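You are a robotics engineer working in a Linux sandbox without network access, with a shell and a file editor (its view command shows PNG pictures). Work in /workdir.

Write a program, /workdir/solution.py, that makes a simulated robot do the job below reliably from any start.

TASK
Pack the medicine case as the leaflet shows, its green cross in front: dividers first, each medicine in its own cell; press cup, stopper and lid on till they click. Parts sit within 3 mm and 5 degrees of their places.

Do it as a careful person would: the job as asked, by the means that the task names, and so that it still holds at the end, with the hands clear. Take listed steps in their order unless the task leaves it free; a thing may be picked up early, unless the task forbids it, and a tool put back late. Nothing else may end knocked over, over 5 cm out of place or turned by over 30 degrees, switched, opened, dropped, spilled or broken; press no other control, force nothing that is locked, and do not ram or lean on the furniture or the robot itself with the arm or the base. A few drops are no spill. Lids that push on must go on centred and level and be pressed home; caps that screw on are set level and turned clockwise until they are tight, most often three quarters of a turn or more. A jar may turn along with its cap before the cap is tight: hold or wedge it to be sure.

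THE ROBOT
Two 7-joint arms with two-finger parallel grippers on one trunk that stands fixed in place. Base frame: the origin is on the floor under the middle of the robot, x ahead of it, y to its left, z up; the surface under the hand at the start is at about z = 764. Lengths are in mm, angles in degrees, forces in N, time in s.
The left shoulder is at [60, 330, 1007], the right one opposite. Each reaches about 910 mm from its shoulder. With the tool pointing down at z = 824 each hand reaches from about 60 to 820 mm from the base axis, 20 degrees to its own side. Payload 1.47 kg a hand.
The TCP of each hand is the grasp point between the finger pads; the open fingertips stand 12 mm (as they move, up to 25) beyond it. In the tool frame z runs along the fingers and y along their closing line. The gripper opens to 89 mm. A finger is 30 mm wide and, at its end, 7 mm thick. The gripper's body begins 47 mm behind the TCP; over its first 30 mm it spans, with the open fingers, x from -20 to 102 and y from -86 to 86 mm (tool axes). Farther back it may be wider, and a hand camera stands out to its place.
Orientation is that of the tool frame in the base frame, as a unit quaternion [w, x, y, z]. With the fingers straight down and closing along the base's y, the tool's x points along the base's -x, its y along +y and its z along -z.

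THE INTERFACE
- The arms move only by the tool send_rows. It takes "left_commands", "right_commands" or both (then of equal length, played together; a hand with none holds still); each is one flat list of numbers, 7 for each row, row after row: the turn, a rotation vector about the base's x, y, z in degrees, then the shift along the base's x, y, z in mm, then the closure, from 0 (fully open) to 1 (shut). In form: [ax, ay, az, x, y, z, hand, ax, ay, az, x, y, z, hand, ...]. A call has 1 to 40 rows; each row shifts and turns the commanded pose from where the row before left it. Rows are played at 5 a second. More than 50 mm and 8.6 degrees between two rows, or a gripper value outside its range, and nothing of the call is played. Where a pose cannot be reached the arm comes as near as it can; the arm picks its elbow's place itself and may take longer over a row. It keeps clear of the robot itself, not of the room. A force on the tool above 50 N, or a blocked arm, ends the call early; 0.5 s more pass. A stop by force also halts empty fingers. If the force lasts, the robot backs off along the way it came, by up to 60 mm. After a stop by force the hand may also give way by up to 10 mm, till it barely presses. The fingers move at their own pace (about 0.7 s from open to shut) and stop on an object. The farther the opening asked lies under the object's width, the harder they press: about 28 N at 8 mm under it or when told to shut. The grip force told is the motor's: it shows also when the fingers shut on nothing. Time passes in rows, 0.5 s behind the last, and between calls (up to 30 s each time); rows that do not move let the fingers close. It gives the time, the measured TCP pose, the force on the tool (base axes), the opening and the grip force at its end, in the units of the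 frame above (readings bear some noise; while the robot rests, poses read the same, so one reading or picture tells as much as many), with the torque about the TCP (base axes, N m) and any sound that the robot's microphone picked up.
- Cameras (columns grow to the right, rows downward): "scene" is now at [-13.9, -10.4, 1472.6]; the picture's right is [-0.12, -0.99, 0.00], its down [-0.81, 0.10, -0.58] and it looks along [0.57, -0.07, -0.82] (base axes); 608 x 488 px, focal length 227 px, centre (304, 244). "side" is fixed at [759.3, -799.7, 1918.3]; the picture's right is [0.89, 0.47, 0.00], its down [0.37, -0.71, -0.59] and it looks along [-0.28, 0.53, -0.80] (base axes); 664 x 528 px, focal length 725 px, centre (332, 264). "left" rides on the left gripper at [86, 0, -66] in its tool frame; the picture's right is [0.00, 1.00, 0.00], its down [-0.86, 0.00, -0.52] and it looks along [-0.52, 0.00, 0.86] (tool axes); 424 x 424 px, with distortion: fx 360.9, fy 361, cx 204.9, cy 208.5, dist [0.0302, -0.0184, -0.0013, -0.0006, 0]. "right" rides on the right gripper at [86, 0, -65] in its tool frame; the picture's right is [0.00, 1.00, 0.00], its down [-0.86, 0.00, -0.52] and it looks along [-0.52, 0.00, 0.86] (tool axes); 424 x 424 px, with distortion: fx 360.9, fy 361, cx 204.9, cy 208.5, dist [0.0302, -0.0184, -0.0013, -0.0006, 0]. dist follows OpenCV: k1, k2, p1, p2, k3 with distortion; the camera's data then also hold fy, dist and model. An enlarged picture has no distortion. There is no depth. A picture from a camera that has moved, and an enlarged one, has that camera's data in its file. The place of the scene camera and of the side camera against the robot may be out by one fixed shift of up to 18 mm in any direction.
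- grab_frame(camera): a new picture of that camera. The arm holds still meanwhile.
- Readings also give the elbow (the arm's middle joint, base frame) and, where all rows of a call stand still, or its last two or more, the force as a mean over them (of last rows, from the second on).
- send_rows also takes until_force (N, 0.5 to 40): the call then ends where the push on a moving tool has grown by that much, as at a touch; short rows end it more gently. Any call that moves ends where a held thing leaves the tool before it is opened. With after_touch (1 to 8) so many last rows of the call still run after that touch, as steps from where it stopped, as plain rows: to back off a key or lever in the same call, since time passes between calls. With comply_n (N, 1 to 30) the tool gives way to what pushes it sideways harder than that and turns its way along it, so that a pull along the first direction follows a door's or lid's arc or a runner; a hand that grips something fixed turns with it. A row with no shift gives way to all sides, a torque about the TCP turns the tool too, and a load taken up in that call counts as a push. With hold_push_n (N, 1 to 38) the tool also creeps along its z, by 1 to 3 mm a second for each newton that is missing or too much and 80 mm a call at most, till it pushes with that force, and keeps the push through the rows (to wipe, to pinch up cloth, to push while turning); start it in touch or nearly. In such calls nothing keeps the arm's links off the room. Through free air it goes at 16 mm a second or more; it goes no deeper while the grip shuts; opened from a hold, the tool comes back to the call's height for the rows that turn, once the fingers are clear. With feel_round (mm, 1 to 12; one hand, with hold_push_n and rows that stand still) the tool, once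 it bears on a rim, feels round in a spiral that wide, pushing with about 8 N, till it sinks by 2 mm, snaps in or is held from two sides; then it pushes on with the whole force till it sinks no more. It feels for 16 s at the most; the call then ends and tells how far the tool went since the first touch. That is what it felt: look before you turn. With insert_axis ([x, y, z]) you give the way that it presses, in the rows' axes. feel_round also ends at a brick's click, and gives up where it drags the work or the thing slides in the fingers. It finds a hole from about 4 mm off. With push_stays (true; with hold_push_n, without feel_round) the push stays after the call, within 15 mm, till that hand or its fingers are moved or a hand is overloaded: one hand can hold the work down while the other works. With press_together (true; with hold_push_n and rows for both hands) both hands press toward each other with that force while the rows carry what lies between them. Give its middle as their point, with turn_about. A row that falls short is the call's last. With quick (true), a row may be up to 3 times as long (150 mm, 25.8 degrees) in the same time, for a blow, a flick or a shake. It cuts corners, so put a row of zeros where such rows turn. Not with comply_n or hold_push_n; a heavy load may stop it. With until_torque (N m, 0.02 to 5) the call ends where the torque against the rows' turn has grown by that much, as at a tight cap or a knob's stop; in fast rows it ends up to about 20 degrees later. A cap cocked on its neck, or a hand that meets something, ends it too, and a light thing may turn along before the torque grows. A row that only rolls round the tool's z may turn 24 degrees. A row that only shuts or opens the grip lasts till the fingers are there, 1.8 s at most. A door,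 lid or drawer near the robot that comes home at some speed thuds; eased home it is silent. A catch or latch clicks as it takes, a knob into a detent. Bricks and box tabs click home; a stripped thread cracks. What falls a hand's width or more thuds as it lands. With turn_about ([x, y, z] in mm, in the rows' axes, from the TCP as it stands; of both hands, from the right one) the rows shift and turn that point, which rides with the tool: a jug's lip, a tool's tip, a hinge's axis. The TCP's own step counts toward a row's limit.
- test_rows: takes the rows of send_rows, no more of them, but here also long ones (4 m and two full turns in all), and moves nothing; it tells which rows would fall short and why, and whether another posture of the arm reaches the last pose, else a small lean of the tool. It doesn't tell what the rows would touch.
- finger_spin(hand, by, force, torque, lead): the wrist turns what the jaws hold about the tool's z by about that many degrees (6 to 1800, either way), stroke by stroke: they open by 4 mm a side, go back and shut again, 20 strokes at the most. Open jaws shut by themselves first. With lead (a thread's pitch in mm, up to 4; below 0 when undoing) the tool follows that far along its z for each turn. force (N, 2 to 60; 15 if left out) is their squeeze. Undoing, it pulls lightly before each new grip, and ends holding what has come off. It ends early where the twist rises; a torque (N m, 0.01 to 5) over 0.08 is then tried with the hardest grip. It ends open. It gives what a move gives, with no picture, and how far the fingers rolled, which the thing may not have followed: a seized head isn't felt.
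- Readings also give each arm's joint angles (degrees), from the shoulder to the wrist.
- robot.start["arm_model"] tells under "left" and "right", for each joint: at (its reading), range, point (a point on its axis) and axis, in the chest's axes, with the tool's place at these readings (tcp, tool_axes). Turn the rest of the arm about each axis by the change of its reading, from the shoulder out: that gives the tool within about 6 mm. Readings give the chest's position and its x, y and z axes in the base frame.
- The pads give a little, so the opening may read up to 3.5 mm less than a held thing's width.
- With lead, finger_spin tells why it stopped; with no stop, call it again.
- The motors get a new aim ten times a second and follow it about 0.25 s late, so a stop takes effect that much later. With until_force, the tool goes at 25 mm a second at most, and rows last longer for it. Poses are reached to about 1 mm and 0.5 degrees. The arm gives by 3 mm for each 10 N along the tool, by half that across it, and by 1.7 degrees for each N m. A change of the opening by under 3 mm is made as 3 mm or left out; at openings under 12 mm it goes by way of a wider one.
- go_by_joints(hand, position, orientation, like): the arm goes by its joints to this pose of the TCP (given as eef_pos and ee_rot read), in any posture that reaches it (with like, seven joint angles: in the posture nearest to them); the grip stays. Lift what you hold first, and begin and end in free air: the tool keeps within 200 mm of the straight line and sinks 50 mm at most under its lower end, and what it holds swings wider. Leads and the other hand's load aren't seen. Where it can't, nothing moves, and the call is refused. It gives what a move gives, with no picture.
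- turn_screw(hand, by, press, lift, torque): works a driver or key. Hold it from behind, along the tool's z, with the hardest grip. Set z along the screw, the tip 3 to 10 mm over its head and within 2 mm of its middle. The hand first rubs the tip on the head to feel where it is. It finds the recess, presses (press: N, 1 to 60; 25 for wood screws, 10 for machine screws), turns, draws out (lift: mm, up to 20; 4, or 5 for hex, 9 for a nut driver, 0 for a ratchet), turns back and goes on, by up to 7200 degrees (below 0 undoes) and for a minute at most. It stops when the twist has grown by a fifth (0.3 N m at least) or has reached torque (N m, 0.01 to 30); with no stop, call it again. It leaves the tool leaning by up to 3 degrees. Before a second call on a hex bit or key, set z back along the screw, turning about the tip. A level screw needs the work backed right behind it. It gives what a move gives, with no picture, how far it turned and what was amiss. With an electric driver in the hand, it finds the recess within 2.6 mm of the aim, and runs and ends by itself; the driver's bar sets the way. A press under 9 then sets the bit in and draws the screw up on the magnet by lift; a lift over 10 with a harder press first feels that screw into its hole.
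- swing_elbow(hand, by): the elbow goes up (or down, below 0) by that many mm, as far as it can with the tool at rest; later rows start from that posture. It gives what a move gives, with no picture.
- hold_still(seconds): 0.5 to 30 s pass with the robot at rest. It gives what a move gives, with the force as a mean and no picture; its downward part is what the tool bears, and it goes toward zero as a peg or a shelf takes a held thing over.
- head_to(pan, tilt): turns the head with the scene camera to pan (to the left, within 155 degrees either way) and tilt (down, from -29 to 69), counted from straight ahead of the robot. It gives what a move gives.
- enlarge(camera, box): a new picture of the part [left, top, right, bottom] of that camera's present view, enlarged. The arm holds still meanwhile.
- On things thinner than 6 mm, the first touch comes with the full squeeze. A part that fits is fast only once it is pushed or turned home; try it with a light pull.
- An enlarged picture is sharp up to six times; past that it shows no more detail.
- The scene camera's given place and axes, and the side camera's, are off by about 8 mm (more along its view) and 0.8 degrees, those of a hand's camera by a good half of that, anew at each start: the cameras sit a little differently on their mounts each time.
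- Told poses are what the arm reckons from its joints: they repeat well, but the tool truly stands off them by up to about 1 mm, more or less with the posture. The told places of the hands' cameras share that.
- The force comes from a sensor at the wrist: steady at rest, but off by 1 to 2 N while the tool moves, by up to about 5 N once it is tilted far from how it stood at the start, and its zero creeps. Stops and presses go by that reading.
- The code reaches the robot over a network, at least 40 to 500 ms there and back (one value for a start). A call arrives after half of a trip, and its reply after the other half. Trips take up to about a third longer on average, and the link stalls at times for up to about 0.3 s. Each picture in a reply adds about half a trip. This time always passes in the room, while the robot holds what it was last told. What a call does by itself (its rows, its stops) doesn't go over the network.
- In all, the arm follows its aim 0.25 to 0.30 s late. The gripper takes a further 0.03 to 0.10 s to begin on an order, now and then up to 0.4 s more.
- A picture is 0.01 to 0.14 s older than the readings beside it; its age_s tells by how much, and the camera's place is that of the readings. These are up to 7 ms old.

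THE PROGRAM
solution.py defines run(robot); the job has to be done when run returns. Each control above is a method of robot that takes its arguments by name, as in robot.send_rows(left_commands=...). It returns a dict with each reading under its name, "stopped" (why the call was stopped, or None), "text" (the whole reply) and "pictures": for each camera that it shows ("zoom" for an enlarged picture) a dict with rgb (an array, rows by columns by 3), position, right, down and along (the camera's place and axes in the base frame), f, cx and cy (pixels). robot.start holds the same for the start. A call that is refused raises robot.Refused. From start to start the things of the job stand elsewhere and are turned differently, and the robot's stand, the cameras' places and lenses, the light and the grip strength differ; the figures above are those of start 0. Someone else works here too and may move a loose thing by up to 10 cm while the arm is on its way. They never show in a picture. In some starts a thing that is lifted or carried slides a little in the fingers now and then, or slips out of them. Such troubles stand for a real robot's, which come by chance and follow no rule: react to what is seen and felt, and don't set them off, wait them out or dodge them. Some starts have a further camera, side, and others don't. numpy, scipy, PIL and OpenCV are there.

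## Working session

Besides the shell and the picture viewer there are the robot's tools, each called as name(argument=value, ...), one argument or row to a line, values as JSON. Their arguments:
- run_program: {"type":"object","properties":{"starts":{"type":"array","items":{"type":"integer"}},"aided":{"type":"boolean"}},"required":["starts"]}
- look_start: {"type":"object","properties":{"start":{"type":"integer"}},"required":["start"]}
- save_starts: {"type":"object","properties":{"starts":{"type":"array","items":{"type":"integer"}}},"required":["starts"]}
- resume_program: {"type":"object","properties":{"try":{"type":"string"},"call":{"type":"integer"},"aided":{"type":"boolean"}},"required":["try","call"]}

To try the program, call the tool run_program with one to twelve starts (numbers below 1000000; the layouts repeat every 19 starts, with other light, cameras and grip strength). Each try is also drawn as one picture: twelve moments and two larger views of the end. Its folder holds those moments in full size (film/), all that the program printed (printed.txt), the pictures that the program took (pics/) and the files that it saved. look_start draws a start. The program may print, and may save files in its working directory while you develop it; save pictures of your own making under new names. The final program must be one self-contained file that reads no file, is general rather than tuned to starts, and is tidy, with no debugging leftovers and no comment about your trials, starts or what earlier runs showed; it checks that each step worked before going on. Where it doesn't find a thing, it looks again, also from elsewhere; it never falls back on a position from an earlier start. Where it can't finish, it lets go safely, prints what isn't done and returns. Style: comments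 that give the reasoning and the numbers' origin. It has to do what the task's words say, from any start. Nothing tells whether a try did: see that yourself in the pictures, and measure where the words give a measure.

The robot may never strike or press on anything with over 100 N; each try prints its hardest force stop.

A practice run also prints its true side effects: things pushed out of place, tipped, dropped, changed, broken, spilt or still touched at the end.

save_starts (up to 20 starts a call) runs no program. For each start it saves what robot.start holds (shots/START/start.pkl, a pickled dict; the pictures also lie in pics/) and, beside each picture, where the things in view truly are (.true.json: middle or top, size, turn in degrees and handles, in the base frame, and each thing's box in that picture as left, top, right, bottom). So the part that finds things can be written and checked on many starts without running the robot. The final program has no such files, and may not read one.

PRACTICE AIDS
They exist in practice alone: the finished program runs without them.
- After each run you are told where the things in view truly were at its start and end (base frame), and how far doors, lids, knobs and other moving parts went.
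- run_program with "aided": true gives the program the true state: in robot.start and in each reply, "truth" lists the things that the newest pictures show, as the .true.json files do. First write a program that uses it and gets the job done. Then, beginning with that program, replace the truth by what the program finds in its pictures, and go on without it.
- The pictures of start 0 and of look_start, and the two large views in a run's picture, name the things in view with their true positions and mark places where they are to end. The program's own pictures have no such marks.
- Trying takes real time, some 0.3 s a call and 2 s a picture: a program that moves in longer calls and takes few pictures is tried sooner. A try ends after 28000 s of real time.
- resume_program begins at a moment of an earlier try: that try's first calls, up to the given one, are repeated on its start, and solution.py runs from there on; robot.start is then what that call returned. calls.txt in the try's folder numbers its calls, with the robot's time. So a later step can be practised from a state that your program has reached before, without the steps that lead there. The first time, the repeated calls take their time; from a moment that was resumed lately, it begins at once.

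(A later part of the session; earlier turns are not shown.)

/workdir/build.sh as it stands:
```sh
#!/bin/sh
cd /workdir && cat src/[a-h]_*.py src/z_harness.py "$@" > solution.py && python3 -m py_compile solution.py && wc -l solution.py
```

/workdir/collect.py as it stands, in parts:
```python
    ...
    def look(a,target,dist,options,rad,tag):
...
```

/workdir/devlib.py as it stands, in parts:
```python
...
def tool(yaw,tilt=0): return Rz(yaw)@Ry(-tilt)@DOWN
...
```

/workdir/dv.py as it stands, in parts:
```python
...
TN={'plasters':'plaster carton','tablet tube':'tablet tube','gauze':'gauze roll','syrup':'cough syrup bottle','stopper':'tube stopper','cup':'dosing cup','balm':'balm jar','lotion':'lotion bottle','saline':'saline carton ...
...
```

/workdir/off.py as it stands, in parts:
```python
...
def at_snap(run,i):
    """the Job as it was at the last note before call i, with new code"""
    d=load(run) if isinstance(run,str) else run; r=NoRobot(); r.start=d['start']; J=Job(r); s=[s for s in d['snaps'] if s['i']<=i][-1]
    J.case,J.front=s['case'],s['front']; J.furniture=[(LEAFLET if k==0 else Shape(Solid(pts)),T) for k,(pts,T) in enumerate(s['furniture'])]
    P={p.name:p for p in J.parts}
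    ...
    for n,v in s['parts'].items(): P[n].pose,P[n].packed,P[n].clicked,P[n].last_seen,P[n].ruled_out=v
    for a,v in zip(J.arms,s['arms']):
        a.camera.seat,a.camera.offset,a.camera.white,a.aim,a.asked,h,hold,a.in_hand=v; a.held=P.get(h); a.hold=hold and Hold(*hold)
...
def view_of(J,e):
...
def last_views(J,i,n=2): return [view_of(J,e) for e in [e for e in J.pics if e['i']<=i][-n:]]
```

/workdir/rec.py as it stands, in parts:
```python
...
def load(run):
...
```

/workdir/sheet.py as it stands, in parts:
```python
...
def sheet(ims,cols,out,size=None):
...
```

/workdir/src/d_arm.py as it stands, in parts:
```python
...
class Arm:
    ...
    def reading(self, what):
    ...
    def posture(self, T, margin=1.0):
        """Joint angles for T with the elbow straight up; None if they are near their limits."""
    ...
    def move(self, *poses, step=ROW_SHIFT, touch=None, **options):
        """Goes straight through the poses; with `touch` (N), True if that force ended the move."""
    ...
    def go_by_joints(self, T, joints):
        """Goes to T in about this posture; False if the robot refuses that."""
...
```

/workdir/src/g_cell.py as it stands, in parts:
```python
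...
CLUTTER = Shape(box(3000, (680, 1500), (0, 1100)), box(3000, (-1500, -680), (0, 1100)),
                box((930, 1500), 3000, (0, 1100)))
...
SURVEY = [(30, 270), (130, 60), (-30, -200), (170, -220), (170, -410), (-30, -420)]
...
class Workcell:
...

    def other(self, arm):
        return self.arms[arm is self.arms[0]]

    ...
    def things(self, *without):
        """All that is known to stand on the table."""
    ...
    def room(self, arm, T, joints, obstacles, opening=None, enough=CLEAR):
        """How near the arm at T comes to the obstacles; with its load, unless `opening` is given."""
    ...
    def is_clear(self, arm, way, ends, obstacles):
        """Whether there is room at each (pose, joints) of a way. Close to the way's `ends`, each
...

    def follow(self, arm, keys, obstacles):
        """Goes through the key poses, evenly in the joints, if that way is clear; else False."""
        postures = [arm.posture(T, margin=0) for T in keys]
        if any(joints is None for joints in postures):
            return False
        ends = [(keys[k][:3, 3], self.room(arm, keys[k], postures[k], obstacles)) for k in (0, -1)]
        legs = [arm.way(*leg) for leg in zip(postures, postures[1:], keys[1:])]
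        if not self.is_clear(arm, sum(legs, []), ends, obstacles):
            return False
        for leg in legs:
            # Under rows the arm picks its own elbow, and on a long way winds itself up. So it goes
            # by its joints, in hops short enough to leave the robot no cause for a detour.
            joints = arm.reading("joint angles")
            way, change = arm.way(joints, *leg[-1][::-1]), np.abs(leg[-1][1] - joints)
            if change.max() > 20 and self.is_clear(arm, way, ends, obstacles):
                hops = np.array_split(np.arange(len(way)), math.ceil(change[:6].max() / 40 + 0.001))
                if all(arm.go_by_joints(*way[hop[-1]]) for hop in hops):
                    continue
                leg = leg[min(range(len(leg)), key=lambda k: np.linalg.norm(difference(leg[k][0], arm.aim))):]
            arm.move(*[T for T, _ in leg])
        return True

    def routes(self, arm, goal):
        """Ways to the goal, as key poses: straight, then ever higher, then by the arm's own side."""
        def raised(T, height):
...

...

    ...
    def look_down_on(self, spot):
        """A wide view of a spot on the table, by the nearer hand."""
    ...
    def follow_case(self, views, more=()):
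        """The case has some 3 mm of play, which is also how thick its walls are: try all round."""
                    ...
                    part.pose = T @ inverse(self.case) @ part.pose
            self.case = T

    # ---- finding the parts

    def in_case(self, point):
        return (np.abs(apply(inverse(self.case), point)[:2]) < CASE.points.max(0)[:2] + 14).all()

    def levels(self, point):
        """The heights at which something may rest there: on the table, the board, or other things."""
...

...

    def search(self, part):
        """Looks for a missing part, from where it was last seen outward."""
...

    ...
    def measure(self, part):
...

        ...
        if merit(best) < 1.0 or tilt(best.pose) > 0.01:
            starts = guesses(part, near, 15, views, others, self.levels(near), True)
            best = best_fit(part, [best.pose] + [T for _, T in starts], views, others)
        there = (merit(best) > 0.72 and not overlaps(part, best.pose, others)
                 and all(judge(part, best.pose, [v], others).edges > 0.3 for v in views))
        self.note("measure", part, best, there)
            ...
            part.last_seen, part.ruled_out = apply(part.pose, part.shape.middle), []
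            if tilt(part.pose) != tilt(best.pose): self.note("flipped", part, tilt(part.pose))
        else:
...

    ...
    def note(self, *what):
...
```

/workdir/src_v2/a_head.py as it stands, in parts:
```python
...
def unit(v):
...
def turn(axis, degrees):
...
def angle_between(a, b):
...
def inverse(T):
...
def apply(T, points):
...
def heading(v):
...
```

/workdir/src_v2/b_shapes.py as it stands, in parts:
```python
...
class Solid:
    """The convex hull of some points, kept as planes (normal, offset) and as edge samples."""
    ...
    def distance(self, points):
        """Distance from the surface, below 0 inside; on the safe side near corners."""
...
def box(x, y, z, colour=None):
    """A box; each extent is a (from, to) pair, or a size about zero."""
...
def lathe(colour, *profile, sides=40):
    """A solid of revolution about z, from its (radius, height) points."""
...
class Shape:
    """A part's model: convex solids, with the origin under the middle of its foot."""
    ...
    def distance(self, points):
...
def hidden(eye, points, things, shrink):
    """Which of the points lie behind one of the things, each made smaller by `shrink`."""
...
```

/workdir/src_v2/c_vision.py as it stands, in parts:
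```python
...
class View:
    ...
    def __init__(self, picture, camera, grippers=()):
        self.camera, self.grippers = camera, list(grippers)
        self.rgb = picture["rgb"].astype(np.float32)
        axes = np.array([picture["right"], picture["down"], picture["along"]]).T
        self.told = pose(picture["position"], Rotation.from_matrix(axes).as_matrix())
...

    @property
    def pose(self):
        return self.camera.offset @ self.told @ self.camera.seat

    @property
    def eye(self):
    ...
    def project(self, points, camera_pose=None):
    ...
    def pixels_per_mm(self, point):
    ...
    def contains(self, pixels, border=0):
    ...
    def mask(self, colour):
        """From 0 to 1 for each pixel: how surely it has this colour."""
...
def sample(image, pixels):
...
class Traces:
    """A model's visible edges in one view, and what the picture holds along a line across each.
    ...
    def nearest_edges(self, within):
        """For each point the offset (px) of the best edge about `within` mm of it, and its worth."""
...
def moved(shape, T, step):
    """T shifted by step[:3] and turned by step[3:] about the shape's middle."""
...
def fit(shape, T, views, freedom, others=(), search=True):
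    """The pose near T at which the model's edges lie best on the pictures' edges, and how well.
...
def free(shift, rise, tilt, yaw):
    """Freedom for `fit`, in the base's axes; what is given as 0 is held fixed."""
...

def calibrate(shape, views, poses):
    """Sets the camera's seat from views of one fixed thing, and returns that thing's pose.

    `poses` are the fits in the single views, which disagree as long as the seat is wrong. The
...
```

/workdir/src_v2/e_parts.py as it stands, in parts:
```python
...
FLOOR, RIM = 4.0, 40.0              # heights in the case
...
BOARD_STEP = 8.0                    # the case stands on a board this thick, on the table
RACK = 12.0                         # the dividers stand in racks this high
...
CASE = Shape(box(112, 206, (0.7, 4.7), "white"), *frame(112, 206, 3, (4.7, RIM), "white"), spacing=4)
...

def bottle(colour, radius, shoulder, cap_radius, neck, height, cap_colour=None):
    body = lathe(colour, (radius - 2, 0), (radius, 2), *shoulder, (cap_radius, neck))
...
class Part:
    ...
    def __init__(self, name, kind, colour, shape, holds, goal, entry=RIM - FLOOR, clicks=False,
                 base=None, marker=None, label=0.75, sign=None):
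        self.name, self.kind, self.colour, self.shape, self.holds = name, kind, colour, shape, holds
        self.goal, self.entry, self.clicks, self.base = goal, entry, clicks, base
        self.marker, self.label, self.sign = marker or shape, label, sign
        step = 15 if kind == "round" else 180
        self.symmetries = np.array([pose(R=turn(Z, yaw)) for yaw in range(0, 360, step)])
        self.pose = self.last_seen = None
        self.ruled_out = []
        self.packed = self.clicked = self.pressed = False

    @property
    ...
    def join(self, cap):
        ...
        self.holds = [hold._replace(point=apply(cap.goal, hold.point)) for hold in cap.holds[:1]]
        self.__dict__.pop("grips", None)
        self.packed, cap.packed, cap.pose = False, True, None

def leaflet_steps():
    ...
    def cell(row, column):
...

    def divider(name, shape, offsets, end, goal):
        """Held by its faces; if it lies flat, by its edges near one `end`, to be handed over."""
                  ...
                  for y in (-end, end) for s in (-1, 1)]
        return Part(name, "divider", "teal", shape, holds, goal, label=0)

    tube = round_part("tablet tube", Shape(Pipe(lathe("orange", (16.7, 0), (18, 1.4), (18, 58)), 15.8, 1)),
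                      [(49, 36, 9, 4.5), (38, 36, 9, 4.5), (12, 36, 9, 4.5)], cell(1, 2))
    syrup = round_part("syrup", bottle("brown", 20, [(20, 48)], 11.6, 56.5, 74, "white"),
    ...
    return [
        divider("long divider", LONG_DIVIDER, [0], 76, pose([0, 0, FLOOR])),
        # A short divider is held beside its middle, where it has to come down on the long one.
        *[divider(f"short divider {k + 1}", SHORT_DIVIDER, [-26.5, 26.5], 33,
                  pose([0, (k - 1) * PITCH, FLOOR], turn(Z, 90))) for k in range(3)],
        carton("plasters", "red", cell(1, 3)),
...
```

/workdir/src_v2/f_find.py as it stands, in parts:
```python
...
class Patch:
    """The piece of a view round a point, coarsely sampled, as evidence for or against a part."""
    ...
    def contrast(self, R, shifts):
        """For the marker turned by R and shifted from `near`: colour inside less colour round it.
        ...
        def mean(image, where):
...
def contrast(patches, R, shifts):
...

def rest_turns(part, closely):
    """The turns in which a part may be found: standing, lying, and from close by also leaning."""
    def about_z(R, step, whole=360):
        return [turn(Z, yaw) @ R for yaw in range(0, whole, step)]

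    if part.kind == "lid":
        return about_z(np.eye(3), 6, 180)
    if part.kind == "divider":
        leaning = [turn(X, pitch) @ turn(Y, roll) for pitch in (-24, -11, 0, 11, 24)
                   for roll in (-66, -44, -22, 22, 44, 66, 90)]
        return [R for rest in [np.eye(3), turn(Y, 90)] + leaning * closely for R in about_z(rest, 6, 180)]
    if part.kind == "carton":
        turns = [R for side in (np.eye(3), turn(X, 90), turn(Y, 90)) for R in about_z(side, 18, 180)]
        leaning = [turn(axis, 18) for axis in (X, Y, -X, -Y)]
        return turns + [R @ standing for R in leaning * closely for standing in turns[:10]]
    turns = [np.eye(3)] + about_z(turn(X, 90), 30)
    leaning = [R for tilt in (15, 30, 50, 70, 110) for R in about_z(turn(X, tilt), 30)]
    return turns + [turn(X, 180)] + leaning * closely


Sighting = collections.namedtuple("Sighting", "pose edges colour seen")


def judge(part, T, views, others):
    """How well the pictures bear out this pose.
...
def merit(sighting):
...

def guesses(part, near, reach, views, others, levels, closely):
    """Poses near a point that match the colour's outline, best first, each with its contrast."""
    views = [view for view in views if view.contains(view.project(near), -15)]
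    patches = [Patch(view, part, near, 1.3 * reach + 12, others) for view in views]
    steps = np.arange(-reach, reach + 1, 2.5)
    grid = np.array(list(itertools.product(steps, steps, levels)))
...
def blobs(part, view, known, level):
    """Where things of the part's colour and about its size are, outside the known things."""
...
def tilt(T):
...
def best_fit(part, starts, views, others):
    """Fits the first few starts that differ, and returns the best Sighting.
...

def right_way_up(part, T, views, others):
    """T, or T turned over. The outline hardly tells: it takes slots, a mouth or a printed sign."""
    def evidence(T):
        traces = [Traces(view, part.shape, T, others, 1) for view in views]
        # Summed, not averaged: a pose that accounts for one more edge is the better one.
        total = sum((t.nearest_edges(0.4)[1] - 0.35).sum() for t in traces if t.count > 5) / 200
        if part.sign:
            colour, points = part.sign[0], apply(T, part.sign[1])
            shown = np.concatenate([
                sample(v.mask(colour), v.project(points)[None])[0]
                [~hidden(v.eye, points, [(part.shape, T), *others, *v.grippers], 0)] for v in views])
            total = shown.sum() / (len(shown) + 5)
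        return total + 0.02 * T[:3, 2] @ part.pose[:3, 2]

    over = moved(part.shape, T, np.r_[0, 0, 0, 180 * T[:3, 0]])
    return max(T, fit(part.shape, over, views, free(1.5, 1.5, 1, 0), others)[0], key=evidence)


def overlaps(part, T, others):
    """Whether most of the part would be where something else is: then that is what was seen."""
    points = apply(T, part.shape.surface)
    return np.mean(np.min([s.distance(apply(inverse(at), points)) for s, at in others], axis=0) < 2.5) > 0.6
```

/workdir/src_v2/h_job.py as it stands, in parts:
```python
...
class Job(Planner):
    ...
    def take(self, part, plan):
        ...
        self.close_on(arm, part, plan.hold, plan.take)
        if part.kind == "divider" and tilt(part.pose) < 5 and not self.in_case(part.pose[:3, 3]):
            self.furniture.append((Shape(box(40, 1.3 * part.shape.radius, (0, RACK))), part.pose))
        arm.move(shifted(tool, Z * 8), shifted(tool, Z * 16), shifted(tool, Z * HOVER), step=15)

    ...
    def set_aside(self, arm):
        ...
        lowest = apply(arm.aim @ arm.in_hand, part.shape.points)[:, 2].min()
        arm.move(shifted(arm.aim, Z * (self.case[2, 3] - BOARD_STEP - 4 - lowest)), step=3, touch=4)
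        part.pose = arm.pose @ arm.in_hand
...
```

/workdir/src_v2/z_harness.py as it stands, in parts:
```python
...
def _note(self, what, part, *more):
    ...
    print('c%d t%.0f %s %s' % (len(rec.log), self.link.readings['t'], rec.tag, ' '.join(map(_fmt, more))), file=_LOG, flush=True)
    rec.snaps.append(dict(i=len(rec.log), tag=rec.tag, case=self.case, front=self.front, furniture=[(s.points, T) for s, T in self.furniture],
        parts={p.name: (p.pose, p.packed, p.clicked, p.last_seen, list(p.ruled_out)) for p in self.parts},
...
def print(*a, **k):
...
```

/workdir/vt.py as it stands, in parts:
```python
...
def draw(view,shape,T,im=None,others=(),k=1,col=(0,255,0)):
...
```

```bash
cd /workdir && cat > ed.py <<'EOF'
def sub(f,a,b):
    f='/workdir/src/'+f; s=open(f).read(); assert s.count(a)==1,(f,a[:70],s.count(a)); open(f,'w').write(s.replace(a,b))
def between(f,a,b,new):
    "replaces from the start of a up to the start of b (None: the end)"
    f='/workdir/src/'+f; s=open(f).read(); assert s.count(a)==1,(f,a,s.count(a)); i=s.index(a); j=len(s) if b is None else s.index(b,i+1); open(f,'w').write(s[:i]+new+s[j:])
EOF
python3 - <<'EOF'
from ed import *
# ---- travel
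between('g_cell.py','    def follow(self, arm, keys, obstacles):','    def routes(self, arm, goal):','''    def follow(self, arm, keys, obstacles):
        """Goes through the key poses, evenly in the joints, if that way is clear; else False."""
        postures = [arm.posture(T, margin=0) for T in keys]
        if postures[0] is None:
            postures[0] = arm.reading("joint angles")
        if any(joints is None for joints in postures):
            return False
        ends = [(keys[k][:3, 3], self.room(arm, keys[k], postures[k], obstacles)) for k in (0, -1)]
        legs = [arm.way(*leg) for leg in zip(postures, postures[1:], keys[1:])]
        if not self.is_clear(arm, sum(legs, []), ends, obstacles):
            return False
        for leg, end, T in zip(legs, postures[1:], keys[1:]):
            # Under rows the arm picks its own elbow, and on a long way winds itself up. So it goes
            # by its joints, in hops short enough to leave the robot no cause for a detour.
            way, change = arm.way(arm.reading("joint angles"), end, T), end - arm.reading("joint angles")
            if np.abs(change).max() > 20 and self.is_clear(arm, way, ends, obstacles):
                for hop in np.array_split(range(len(way)), int(np.abs(change[:6]).max() / 40) + 1):
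                    if not arm.go_by_joints(*way[hop[-1]]):
                        arm.move(*[way[k][0] for k in hop])
            else:
                arm.move(*[T for T, _ in leg])
        return True

''')
# ---- views
sub('c_vision.py','''        self.camera, self.grippers = camera, list(grippers)
''','''        self.camera, self.grippers = camera, list(grippers)
        self.error = np.eye(4)      # of the arm in this posture, if the picture shows it
''')
sub('c_vision.py','return self.camera.offset @ self.told @ self.camera.seat','return self.error @ self.camera.offset @ self.told @ self.camera.seat')
sub('c_vision.py','''

def calibrate(''','''
def calibrate(''')
sub('g_cell.py','''            self.case = T

    # ---- finding''','''            self.case = T
            for view in views:      # so that all is measured against the case, whichever arm looks
                seen, edges = fit(CASE, T, [view], free(1.5, 1, 0, 0.3), others, search=False)
                if edges > 0.6:
                    view.error = T @ inverse(seen) @ view.error

    # ---- finding''')
# ---- parts
sub('e_parts.py','''def bottle(colour,''','''def rack(reach, length):
    """The wooden blocks on either side of a divider that waits to be packed."""
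    return Shape(*[box((2.5 * s, reach * s), length, (0, RACK)) for s in (-1, 1)])


def bottle(colour,''')
sub('e_parts.py','''marker=None, label=0.75, sign=None):''','''marker=None, label=0.75, sign=None, rack=None):''')
sub('e_parts.py','''        self.marker, self.label, self.sign = marker or shape, label, sign
''','''        self.marker, self.label, self.sign, self.rack = marker or shape, label, sign, rack
''')
sub('e_parts.py','''        self.ruled_out = []
        self.packed = self.clicked = self.pressed = False
''','''        self.sure = 0.0             # how much speaks for its being this way up, not the other
        self.hunches = []           # poses in which it may well be, if it has been dropped
        self.ruled_out = []         # points at which it has been looked for in vain
        self.tried = []             # tool poses in which it has been taken or set down
        self.packed = self.clicked = self.pressed = self.fell = False
''')
sub('e_parts.py','def divider(name, shape, offsets, end, goal):','def divider(name, shape, offsets, end, goal, rack):')
sub('e_parts.py','shape, holds, goal, label=0)\n','shape, holds, goal, label=0, rack=rack)\n')
sub('e_parts.py','[0], 76, pose([0, 0, FLOOR])),','[0], 76, pose([0, 0, FLOOR]), rack(14.5, 140)),')
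sub('e_parts.py','turn(Z, 90))) for k in range(3)],','turn(Z, 90)), rack(22.5, 80)) for k in range(3)],')
sub('e_parts.py','''(12, 36, 9, 4.5)], cell(1, 2))''','''(12, 36, 9, 4.5)], cell(1, 2),
                      sign=("orange", lathe(None, (18.4, 41.9), (18.4, 42.1)).points))    # over its label''')
sub('e_parts.py','''        self.__dict__.pop("grips", None)
''','''        self.sign = None
        self.__dict__.pop("grips", None)
''')
# ---- finding
between('f_find.py','def rest_turns(part, closely):','Sighting = ','''def rest_turns(part, closely):
    """The turns in which a part may be found: standing, lying, and from close by also leaning."""
    def about_z(rests, step, whole=360):
        return [turn(Z, yaw) @ R for R in rests for yaw in range(0, whole, step)]

    def leaning(*angles):
        return [turn(axis, angle) for axis in (X, Y, -X, -Y) for angle in angles] * closely

    level = [np.eye(3)]
    if part.kind == "lid":
        return about_z(level + leaning(11, 24) * part.fell, 6, 180)
    if part.kind == "divider":
        fallen = [turn(X, pitch) @ turn(Y, roll) for pitch in (-24, -11, 0, 11, 24)
                  for roll in (-66, -44, -22, 0, 22, 44, 66, 90)]
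        return about_z(level + [turn(Y, 90)] + fallen * closely, 6, 180)
    if part.kind == "carton":
        return about_z(level + [turn(X, 90), turn(Y, 90)] + leaning(18, *[40, 65] * part.fell), 18, 180)
    tilts = [90] + [15, 30, 50, 70, 110] * closely + [135, 160] * (closely and part.fell)
    return level + [turn(X, 180)] * part.fell + about_z([turn(X, tilt) for tilt in tilts], 30)


''')
sub('f_find.py','''def guesses(part, near, reach, views, others, levels, closely):
    """Poses near a point that match the colour's outline, best first, each with its contrast."""
    views = [view for view in views if view.contains(view.project(near), -15)]
    patches = [Patch(view, part, near, 1.3 * reach + 12, others) for view in views]
''','''def convincing(sighting):
    return sighting.edges > 0.44 and merit(sighting) > 0.73


def guesses(part, near, views, others, levels, closely):
    """Poses near a point that match the colour's outline, best first, each with its contrast."""
    views = [view for view in views if view.contains(view.project(near), -15)]
    reach = 10 + 0.3 * part.marker.radius
    patches = [Patch(view, part, near, 1.3 * reach + 8 + 0.6 * np.ptp(levels), others) for view in views]
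''')
between('f_find.py','def right_way_up(',None,'''def right_way_up(part, T, views, others):
    """T, or T turned over. The outline hardly tells: it takes slots, a mouth or a printed sign.

    One look may mislead, so the evidence is added to that of the earlier looks.
    """
    def evidence(T):
        traces = [Traces(view, part.shape, T, others, 1) for view in views]
        # Summed, not averaged: a pose that accounts for one more edge is the better one.
        total = sum((t.nearest_edges(0.4)[1] - 0.35).sum() for t in traces if t.count > 5) / 200
        if part.sign:
            colour, points = part.sign[0], apply(T, part.sign[1])
            shown = np.concatenate([
                sample(v.mask(colour), v.project(points)[None])[0]
                [~hidden(v.eye, points, [(part.shape, T), *others, *v.grippers], 0)] for v in views])
            total += 2 * shown.sum() / (len(shown) + 5)
        kept = T[:3, 2] @ part.pose[:3, 2] > 0.7
        return total + judge(part, T, views, others).colour + part.sure * kept

    over = moved(part.shape, T, np.r_[0, 0, 0, 180 * T[:3, 0]])
    poses = [T, fit(part.shape, over, views, free(1.5, 1.5, 1, 0), others)[0]]
    scores = [evidence(T) for T in poses]
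    part.sure = np.ptp(scores)
    return poses[np.argmax(scores)]


def impossible(part, T, others, table):
    """Whether the part at T would be in the table or in something else: then that is what was seen."""
    points = apply(T, part.shape.surface)
    gaps = np.min([shape.distance(apply(inverse(at), points)) for shape, at in others], axis=0)
    return points[:, 2].min() < table - 6 or np.mean(gaps < 2.5) > 0.7 or np.mean(gaps < -4) > 0.15
''')
between('g_cell.py','    def levels(self, point):','    def search(self, part):','''    def levels(self, part, point):
        """The heights at which the part may rest there: on the table, the board, or other things."""
        heights = [-BOARD_STEP, -BOARD_STEP / 2, 0]
        if part.fell or self.in_case(point):
            heights += [FLOOR, RACK, 20, 29, 38, 48, 58, 68]
        return self.case[2, 3] + np.array(heights)

    def take_stock(self, views, wanted=None):
        """Looks for the loose parts in these views: the missing ones, and any that has been moved.

        Known things are blanked out, so the order runs from the plainest to those that a piece of
        another part could pass for. For the `wanted` part, a faint likeness is worth a closer look.
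        """
        loose = [p for p in self.parts if not p.packed and all(p is not a.held for a in self.arms)]
        for part in sorted(loose, key=lambda p: (p.colour == "white", -p.shape.radius)):
            others, least, reach = self.things(part), 0.52 if part is wanted else 0.68, np.inf
            if part.pose is not None:
                old = judge(part, part.pose, views, others)
                if merit(old) < 0.6 and old.seen > 0.5:
                    old = best_fit(part, [part.pose], views, others)
                if old.seen > 0.9 and old.colour < 0.15 and old.edges < 0.35:
                    part.pose = None
                else:
                    least, reach = max(1.0, merit(old) + 0.1), 130      # things get moved by 100 mm
            known = [t for t in self.things() if t[0] is not CASE or part.colour == "white"]
            spots, found = list(part.ruled_out), []
            for view in views:
                for near in blobs(part, view, known, self.case[2, 3] + 0.8 * part.marker.middle[2]):
                    if (all(np.linalg.norm((near - spot)[:2]) > 20 for spot in spots)
                            and (part.pose is None or np.linalg.norm(near - part.last_seen) < reach)
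                            and CLUTTER.distance(near) > 0 and near[0] > 150):
                        spots.append(near)
                        found += guesses(part, near, views, others, self.levels(part, near), False)[:1]
            starts = [T for score, T in sorted(found, key=lambda item: -item[0]) if score > 0.25]
            sightings = [best_fit(part, [T], views, others) for T in starts[:4] + part.hunches]
            # What only one view shows is less sure: pale patches pass for the white parts.
            best = max((s for s in sightings if not impossible(part, s.pose, others, self.table)),
                       key=lambda s: merit(s) + 0.1 * min(s.seen, 2), default=None)
            if best and merit(best) > least:
                self.note("stock", part, best)
                part.pose, part.last_seen = best.pose, apply(best.pose, part.shape.middle)
                part.sure = 9 if tilt(best.pose) < 30 and not part.fell else 0    # nobody stands it on its head
            part.hunches = []

    def survey(self):
        """Finds the parts. A divider can't stand by itself: where one does, there is a rack."""
        views = [self.look_down_on(apply(self.case, [*spot, 0])) for spot in SURVEY]
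        self.take_stock(views)
        for part in self.parts:
            if part.rack and part.pose is not None and tilt(part.pose) < 10:
                T = pose([*part.pose[:2, 3], self.case[2, 3]], turn(Z, heading(part.pose[:3, 0])))
                part.pose = fit(part.shape, T, views, free(4, 0, 0, 2), [(part.rack, T)])[0]
                self.furniture.append((part.rack, part.pose))

''')
sub('g_cell.py','''    def other(self, arm):''','''    @property
    def table(self):
        return self.case[2, 3] - BOARD_STEP

    def other(self, arm):''')
sub('g_cell.py','''            starts = guesses(part, near, 15, views, others, self.levels(near), True)
''','''            starts = guesses(part, near, views, others, self.levels(part, near), True)
''')
sub('g_cell.py','''        there = (merit(best) > 0.72 and not overlaps(part, best.pose, others)
''','''        there = (convincing(best) and not impossible(part, best.pose, others, self.table)
''')
sub('g_cell.py','''"flipped", part, tilt(part.pose))''','''"flipped", part, tilt(part.pose), round(part.sure, 2))''')
# ---- job
sub('h_job.py','''        if part.kind == "divider" and tilt(part.pose) < 5 and not self.in_case(part.pose[:3, 3]):
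            self.furniture.append((Shape(box(40, 1.3 * part.shape.radius, (0, RACK))), part.pose))
''','')
sub('h_job.py','(self.case[2, 3] - BOARD_STEP - 4 - lowest)','(self.table - 6 - lowest)')
sub('z_harness.py',"furniture=[(s.points, T) for s, T in self.furniture],","furniture=[([q.points for q in s.solids], T) for s, T in self.furniture], more={p.name: (p.sure, list(p.hunches), list(p.tried), p.fell, p.pressed) for p in self.parts},")
s=open('/workdir/off.py').read()
s=s.replace("Shape(Solid(pts)),T) for k,(pts,T) in enumerate(s['furniture'])]","Shape(*map(Solid,pts)),T) for k,(pts,T) in enumerate(s['furniture']) if k==0 or isinstance(pts,list)]")
s=s.replace("    for a,v in zip(J.arms,s['arms']):","""    for n,v in s.get('more',{}).items(): P[n].sure,P[n].hunches,P[n].tried,P[n].fell,P[n].pressed=v
    if 'more' not in s:
        K=[q for q in d['snaps'] if q['tag'].startswith('stock')][0]['case']
        J.furniture+=[(rack(14.5,140),K@pose([105,290,0]))]+[(rack(22.5,80),K@pose([x,210,0])) for x in (-60,-15,30)]
    for a,v in zip(J.arms,s['arms']):""")
open('/workdir/off.py','w').write(s)
EOF
cat > t39.py <<'EOF'
# relative accuracy of the held part against the case, by several methods
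exec(open('off.py').read())
out=[]
for run in sorted(glob.glob('runs/015*'))[int(sys.argv[1])::2]:
    d=load(run); S=d['snaps']
    for k,s in enumerate(S):
        if not (s['tag'].startswith('held') and k+1<len(S) and S[k+1]['tag'].startswith('down')): continue
        J=at_snap(d,s['i']); arm=[a for a in J.arms if a.held][0]; part=arm.held
        E=[e for e in J.pics if e['i']<=s['i']][-2:]
        if E[0]['cam']==E[1]['cam']: continue
        tr=[t for e in E for t in e['truth'] or []]
        at=arm.pose@arm.in_hand
        if not J.in_case(at[:3,3]): continue
        tp=[t for t in tr if t['name']==TN.get(part.name,'short divider') and np.linalg.norm(np.array(t['centre'])-apply(at,part.shape.middle))<15]
        tc=[t for t in tr if t['name']=='medicine case']
        if not tp or not tc or part.shape is not [q for q in [part.shape]][0]: continue
        res={}; case0=J.case; poses0={p.name:p.pose for p in J.parts}; tool=arm.pose
        for method in ('old','new'):
            J.case=case0
            for p in J.parts: p.pose=poses0[p.name]
            V=[view_of(J,e) for e in E]; J.follow_case(V,[(part.shape,at)])
            if method=='old':
                for v in V: v.error=np.eye(4)
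            for sw in (5,0):
                fr=np.kron(np.eye(2),tool[:3,:3])*[4,1.2,4,1,sw,1]; fr=fr[:,fr.any(0)]
                st=at if sw else moved(part.shape,at,np.r_[0,0,0,unit(np.cross(at[:3,2],Z))*tilt(at)])
                T,e=fit(part.shape,st,V,fr,J.things())
                res[method,sw]=np.r_[apply(T,part.shape.middle)-apply(J.case,Z*20)-(np.array(tp[0]['centre'])-tc[0]['centre']),tilt(T),e]
        out.append((run[-2:],s['i'],part.name,angle_between(V[0].pose[:3,2],V[1].pose[:3,2]),res))
pickle.dump(out,open('t39_%s.pkl'%sys.argv[1],'wb'))
EOF
python3 - <<'EOF'
import pickle
d=pickle.load(open('/workdir/runs/015_start54/rec.pkl','rb'))
e=[e for e in d['log'][:200] if e['call']=='enlarge'][-1]
for t in e['reply']['truth']: print({k:v for k,v in t.items() if k!='box'})
EOF
```

```text
{'name': 'long divider', 'centre': [628.0, 10.0, 793.0], 'size': [199.0, 3.0, 34.0], 'yaw': -90.0, 'tilt': 0, 'foot_top_z': [776.0, 810.0]}
{'name': 'short divider', 'centre': [628.0, 10.0, 793.0], 'size': [105.0, 3.0, 34.0], 'yaw': 0.0, 'tilt': 0, 'foot_top_z': [776.0, 810.0]}
{'name': 'short divider', 'centre': [628.0, -41.0, 793.0], 'size': [105.0, 3.0, 34.0], 'yaw': 0.0, 'tilt': 0, 'foot_top_z': [776.0, 810.0]}
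{'name': 'short divider', 'centre': [628.0, 60.0, 793.0], 'size': [105.0, 3.0, 34.0], 'yaw': 0.0, 'tilt': 0, 'foot_top_z': [776.0, 810.0]}
{'name': 'cough syrup bottle', 'centre': [604.0, -310.0, 809.0], 'size': [40.0, 40.0, 74.0], 'yaw': -128.0, 'tilt': 0, 'foot_top_z': [772.0, 846.0]}
{'name': 'gauze roll', 'centre': [627.0, -164.0, 803.0], 'size': [36.0, 36.0, 62.0], 'yaw': 86.0, 'tilt': 0, 'foot_top_z': [772.0, 834.0]}
{'name': 'tablet tube', 'centre': [525.0, -262.0, 801.0], 'size': [36.0, 36.0, 58.0], 'yaw': -135.0, 'tilt': 0, 'foot_top_z': [772.0, 830.0]}
{'name': 'plaster carton', 'centre': [655.0, -65.0, 808.0], 'size': [31.0, 42.0, 64.0], 'yaw': 89.0, 'tilt': 0, 'foot_top_z': [776.0, 840.0]}
{'name': 'eye drop bottle', 'centre': [606.0, -247.0, 805.0], 'size': [35.0, 35.0, 66.0], 'yaw': 110.0, 'tilt': 0, 'foot_top_z': [772.0, 838.0]}
{'name': 'saline carton', 'centre': [684.0, -155.0, 804.0], 'size': [31.0, 42.0, 64.0], 'yaw': 0.0, 'tilt': 0, 'foot_top_z': [772.0, 836.0]}
{'name': 'lotion bottle', 'centre': [564.0, -473.0, 784.0], 'size': [40.0, 40.0, 76.0], 'yaw': -3.0, 'tilt': 90, 'foot_top_z': [756.0, 811.0]}
{'name': 'balm jar', 'centre': [538.0, -193.0, 802.0], 'size': [40.0, 40.0, 60.0], 'yaw': -53.0, 'tilt': 0, 'foot_top_z': [772.0, 832.0]}
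{'name': 'dosing cup', 'centre': [827.0, -151.0, 782.0], 'size': [29.0, 29.0, 20.0], 'yaw': 164.0, 'tilt': 0, 'foot_top_z': [772.0, 791.0]}
{'name': 'tube stopper', 'centre': [747.0, -263.0, 782.0], 'size': [36.0, 36.0, 20.0], 'yaw': 100.0, 'tilt': 0, 'foot_top_z': [772.0, 792.0]}
{'name': 'case lid', 'centre': [784.0, 10.0, 814.0], 'size': [214.0, 120.0, 84.0], 'yaw': -90.0, 'tilt': 0, 'foot_top_z': [772.0, 856.0]}
{'name': 'medicine case', 'centre': [628.0, 10.0, 792.0], 'size': [206.0, 112.0, 40.0], 'yaw': -90.0, 'tilt': 0, 'foot_top_z': [772.0, 812.0]}
```

```bash
cd /workdir && export OMP_NUM_THREADS=1 OPENBLAS_NUM_THREADS=1; (python3 t39.py 0 & python3 t39.py 1; wait) 2>&1 | tail -5; cat > t39b.py <<'EOF'
import pickle,numpy as np
np.set_printoptions(precision=2,suppress=True,linewidth=200)
O=pickle.load(open('t39_0.pkl','rb'))+pickle.load(open('t39_1.pkl','rb'))
grp=lambda n:'divider' if 'divider' in n else 'cap' if n in('cup','stopper') else 'carton' if n in('plasters','saline') else 'lid' if n=='lid' else 'gauze' if n=='gauze' else 'bottle'
for g in ('divider','carton','bottle','gauze','cap','lid'):
    for key in O[0][4]:
        E=np.array([o[4][key] for o in O if grp(o[2])==g and abs(o[4][key][2])<5.5])
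        if len(E): print('%-8s'%g,key,len(E),'mean',E.mean(0),'sd',E[:,:3].std(0),'rms xy %.2f max %.1f'%(np.sqrt((E[:,:2]**2).sum(1).mean()),np.linalg.norm(E[:,:2],axis=1).max()))
print(np.percentile([o[3] for o in O],[0,10,25,50,75,100]))
EOF
python3 t39b.py
```

```text
divider  ('old', 5) 118 mean [ 0.21 -0.    0.3   0.38  0.74] sd [0.62 0.74 0.97] rms xy 0.99 max 2.0
divider  ('old', 0) 118 mean [0.21 0.02 0.29 0.23 0.73] sd [0.64 0.73 0.98] rms xy 0.99 max 1.9
divider  ('new', 5) 118 mean [ 0.13 -0.04  0.35  0.39  0.74] sd [0.52 0.61 0.61] rms xy 0.81 max 1.6
divider  ('new', 0) 118 mean [ 0.13 -0.06  0.39  0.25  0.73] sd [0.52 0.61 0.64] rms xy 0.82 max 1.8
carton   ('old', 5) 14 mean [-0.08 -0.77 -0.17  0.49  0.61] sd [0.61 0.89 0.87] rms xy 1.33 max 2.3
carton   ('old', 0) 14 mean [-0.07 -0.77 -0.15  0.5   0.62] sd [0.61 0.91 0.88] rms xy 1.34 max 2.3
carton   ('new', 5) 14 mean [-0.11 -0.76 -0.14  0.52  0.6 ] sd [0.62 0.82 0.96] rms xy 1.29 max 2.3
carton   ('new', 0) 14 mean [-0.1  -0.85 -0.24  0.38  0.6 ] sd [0.62 0.78 0.87] rms xy 1.32 max 2.3
bottle   ('old', 5) 29 mean [-0.1  -0.2   0.63  0.44  0.62] sd [0.56 0.9  1.22] rms xy 1.08 max 3.6
bottle   ('old', 0) 29 mean [-0.07 -0.21  0.65  0.25  0.61] sd [0.5  0.76 1.09] rms xy 0.94 max 2.5
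bottle   ('new', 5) 29 mean [0.04 0.04 0.9  0.54 0.66] sd [0.6  0.54 0.68] rms xy 0.81 max 1.5
bottle   ('new', 0) 29 mean [0.05 0.03 0.8  0.23 0.65] sd [0.6  0.62 0.71] rms xy 0.86 max 2.2
gauze    ('old', 5) 60 mean [0.83 1.31 1.91 2.15 0.51] sd [0.64 1.   1.4 ] rms xy 1.95 max 3.8
gauze    ('old', 0) 60 mean [0.57 0.88 1.67 0.29 0.51] sd [0.59 0.78 1.  ] rms xy 1.44 max 3.3
gauze    ('new', 5) 60 mean [0.84 1.36 2.11 2.96 0.57] sd [0.59 0.89 1.16] rms xy 1.92 max 3.8
gauze    ('new', 0) 59 mean [0.12 0.08 1.05 0.33 0.53] sd [0.92 1.45 1.33] rms xy 1.72 max 3.3
cap      ('old', 5) 13 mean [ 0.01 -0.6   0.3   0.47  0.65] sd [0.51 0.47 0.48] rms xy 0.91 max 1.3
cap      ('old', 0) 13 mean [ 0.02 -0.57  0.29  0.19  0.65] sd [0.52 0.45 0.49] rms xy 0.89 max 1.3
cap      ('new', 5) 13 mean [-0.   -0.18  0.66  0.64  0.69] sd [0.59 0.49 0.34] rms xy 0.78 max 1.2
cap      ('new', 0) 13 mean [ 0.01 -0.2   0.64  0.19  0.68] sd [0.58 0.49 0.34] rms xy 0.78 max 1.2
lid      ('old', 5) 2 mean [ 0.3  -0.26 -0.93  0.56  0.59] sd [0.06 1.02 0.06] rms xy 1.10 max 1.3
lid      ('old', 0) 2 mean [ 0.26 -0.07 -0.77  0.11  0.59] sd [0.07 1.21 0.11] rms xy 1.24 max 1.3
lid      ('new', 5) 2 mean [ 0.3  -0.28 -0.97  0.57  0.59] sd [0.06 1.01 0.08] rms xy 1.09 max 1.3
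lid      ('new', 0) 2 mean [ 0.25  0.   -0.79  0.12  0.59] sd [0.08 1.16 0.08] rms xy 1.19 max 1.2
[17.15 19.06 24.1  45.95 72.13 84.11]
```

```bash
cd /workdir && python3 - <<'EOF'
import pickle,numpy as np
np.set_printoptions(precision=1,suppress=True,linewidth=200)
O=pickle.load(open('t39_0.pkl','rb'))+pickle.load(open('t39_1.pkl','rb'))
for o in O:
    if o[2] in('plasters','saline') or (o[2]=='gauze' and o[0]!='43'): print(o[0],o[1],o[2],round(o[3]),o[4]['new',5],o[4]['new',0])
EOF
cat > t40.py <<'EOF'
exec(open('off.py').read())
ims=[]
for run,i in eval(sys.argv[1]):
    d=load(run); J=at_snap(d,i); arm=[a for a in J.arms if a.held][0]; part=arm.held; T=arm.pose@arm.in_hand
    V=last_views(J,i,2); J.follow_case(V,[(part.shape,T)]); T=fit(part.shape,T,V,np.kron(np.eye(2),arm.pose[:3,:3])*[4,1.2,4,1,5,1],J.things())[0]
    for v in V:
        im=draw(v,part.shape,T,others=J.things()); c=v.project(apply(T,part.shape.middle)).astype(int); h=int(min(60*v.pixels_per_mm(T[:3,3]),v.size[0]//2-1)); c=np.clip(c,h,v.size-h)
        ims.append(cv2.resize(im[c[1]-h:c[1]+h,c[0]-h:c[0]+h],(350,350),interpolation=cv2.INTER_AREA))
sheet(ims,4,'v/a.png')
EOF
```

```text
38 264 plasters 46 [-1.2 -0.1 -0.7  0.7  0.5] [-1.2 -0.1 -1.   0.5  0.6]
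38 292 plasters 46 [-0.4 -0.5 -0.2  0.4  0.5] [-0.4 -0.8 -0.1  0.1  0.5]
43 277 plasters 45 [-0.  -0.4  0.5  0.1  0.5] [-0.  -0.4  0.4  0.1  0.5]
45 366 plasters 44 [-0.8 -0.3  1.1  0.3  0.6] [-0.7 -0.3  1.2  0.   0.6]
45 416 gauze 24 [1.3 0.8 1.3 0.1 0.6] [1.3 0.8 1.3 0.1 0.6]
45 633 saline 45 [-0.2  0.3  0.2  0.6  0.6] [-0.2  0.2  0.1  0.3  0.6]
52 255 plasters 23 [ 0.2 -2.3 -1.2  0.8  0.6] [ 0.2 -2.3 -1.2  0.8  0.6]
52 305 gauze 31 [ 0.2 -0.1  1.1  0.5  0.7] [ 0.2 -0.2  1.1  0.4  0.7]
52 804 saline 61 [-0.3 -0.1  0.7  1.1  0.7] [-0.2 -0.4  0.3  0.1  0.6]
39 241 plasters 23 [-1.1 -1.7 -1.9  0.7  0.7] [-1.1 -1.6 -1.7  0.6  0.7]
42 242 plasters 60 [ 0.8 -0.2  0.2  0.3  0.6] [ 0.8 -0.3  0.1  0.5  0.6]
44 215 plasters 73 [ 0.5 -0.2  1.4  0.3  0.6] [ 0.6 -0.5  0.7  0.5  0.5]
47 192 plasters 25 [ 0.8 -2.2 -1.4  0.6  0.7] [ 0.8 -2.2 -1.4  0.5  0.7]
47 243 gauze 23 [0.2 0.7 0.9 0.7 0.7] [0.1 0.5 0.5 0.  0.6]
50 298 plasters 61 [-0.  -1.2  0.3  0.3  0.6] [ 0.1 -1.4  0.2  0.2  0.6]
50 367 gauze 31 [ 0.4 -0.1  1.2  0.5  0.6] [ 0.4 -0.2  1.1  0.4  0.6]
54 192 plasters 27 [ 0.5 -1.6 -1.3  0.8  0.6] [ 0.5 -1.6 -1.3  0.8  0.6]
54 243 gauze 38 [-0.3  0.9  1.5  0.4  0.6] [-0.3  0.9  1.4  0.3  0.6]
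54 438 saline 54 [-0.4 -0.2  0.4  0.2  0.7] [-0.5 -0.3  0.3  0.3  0.7]
```

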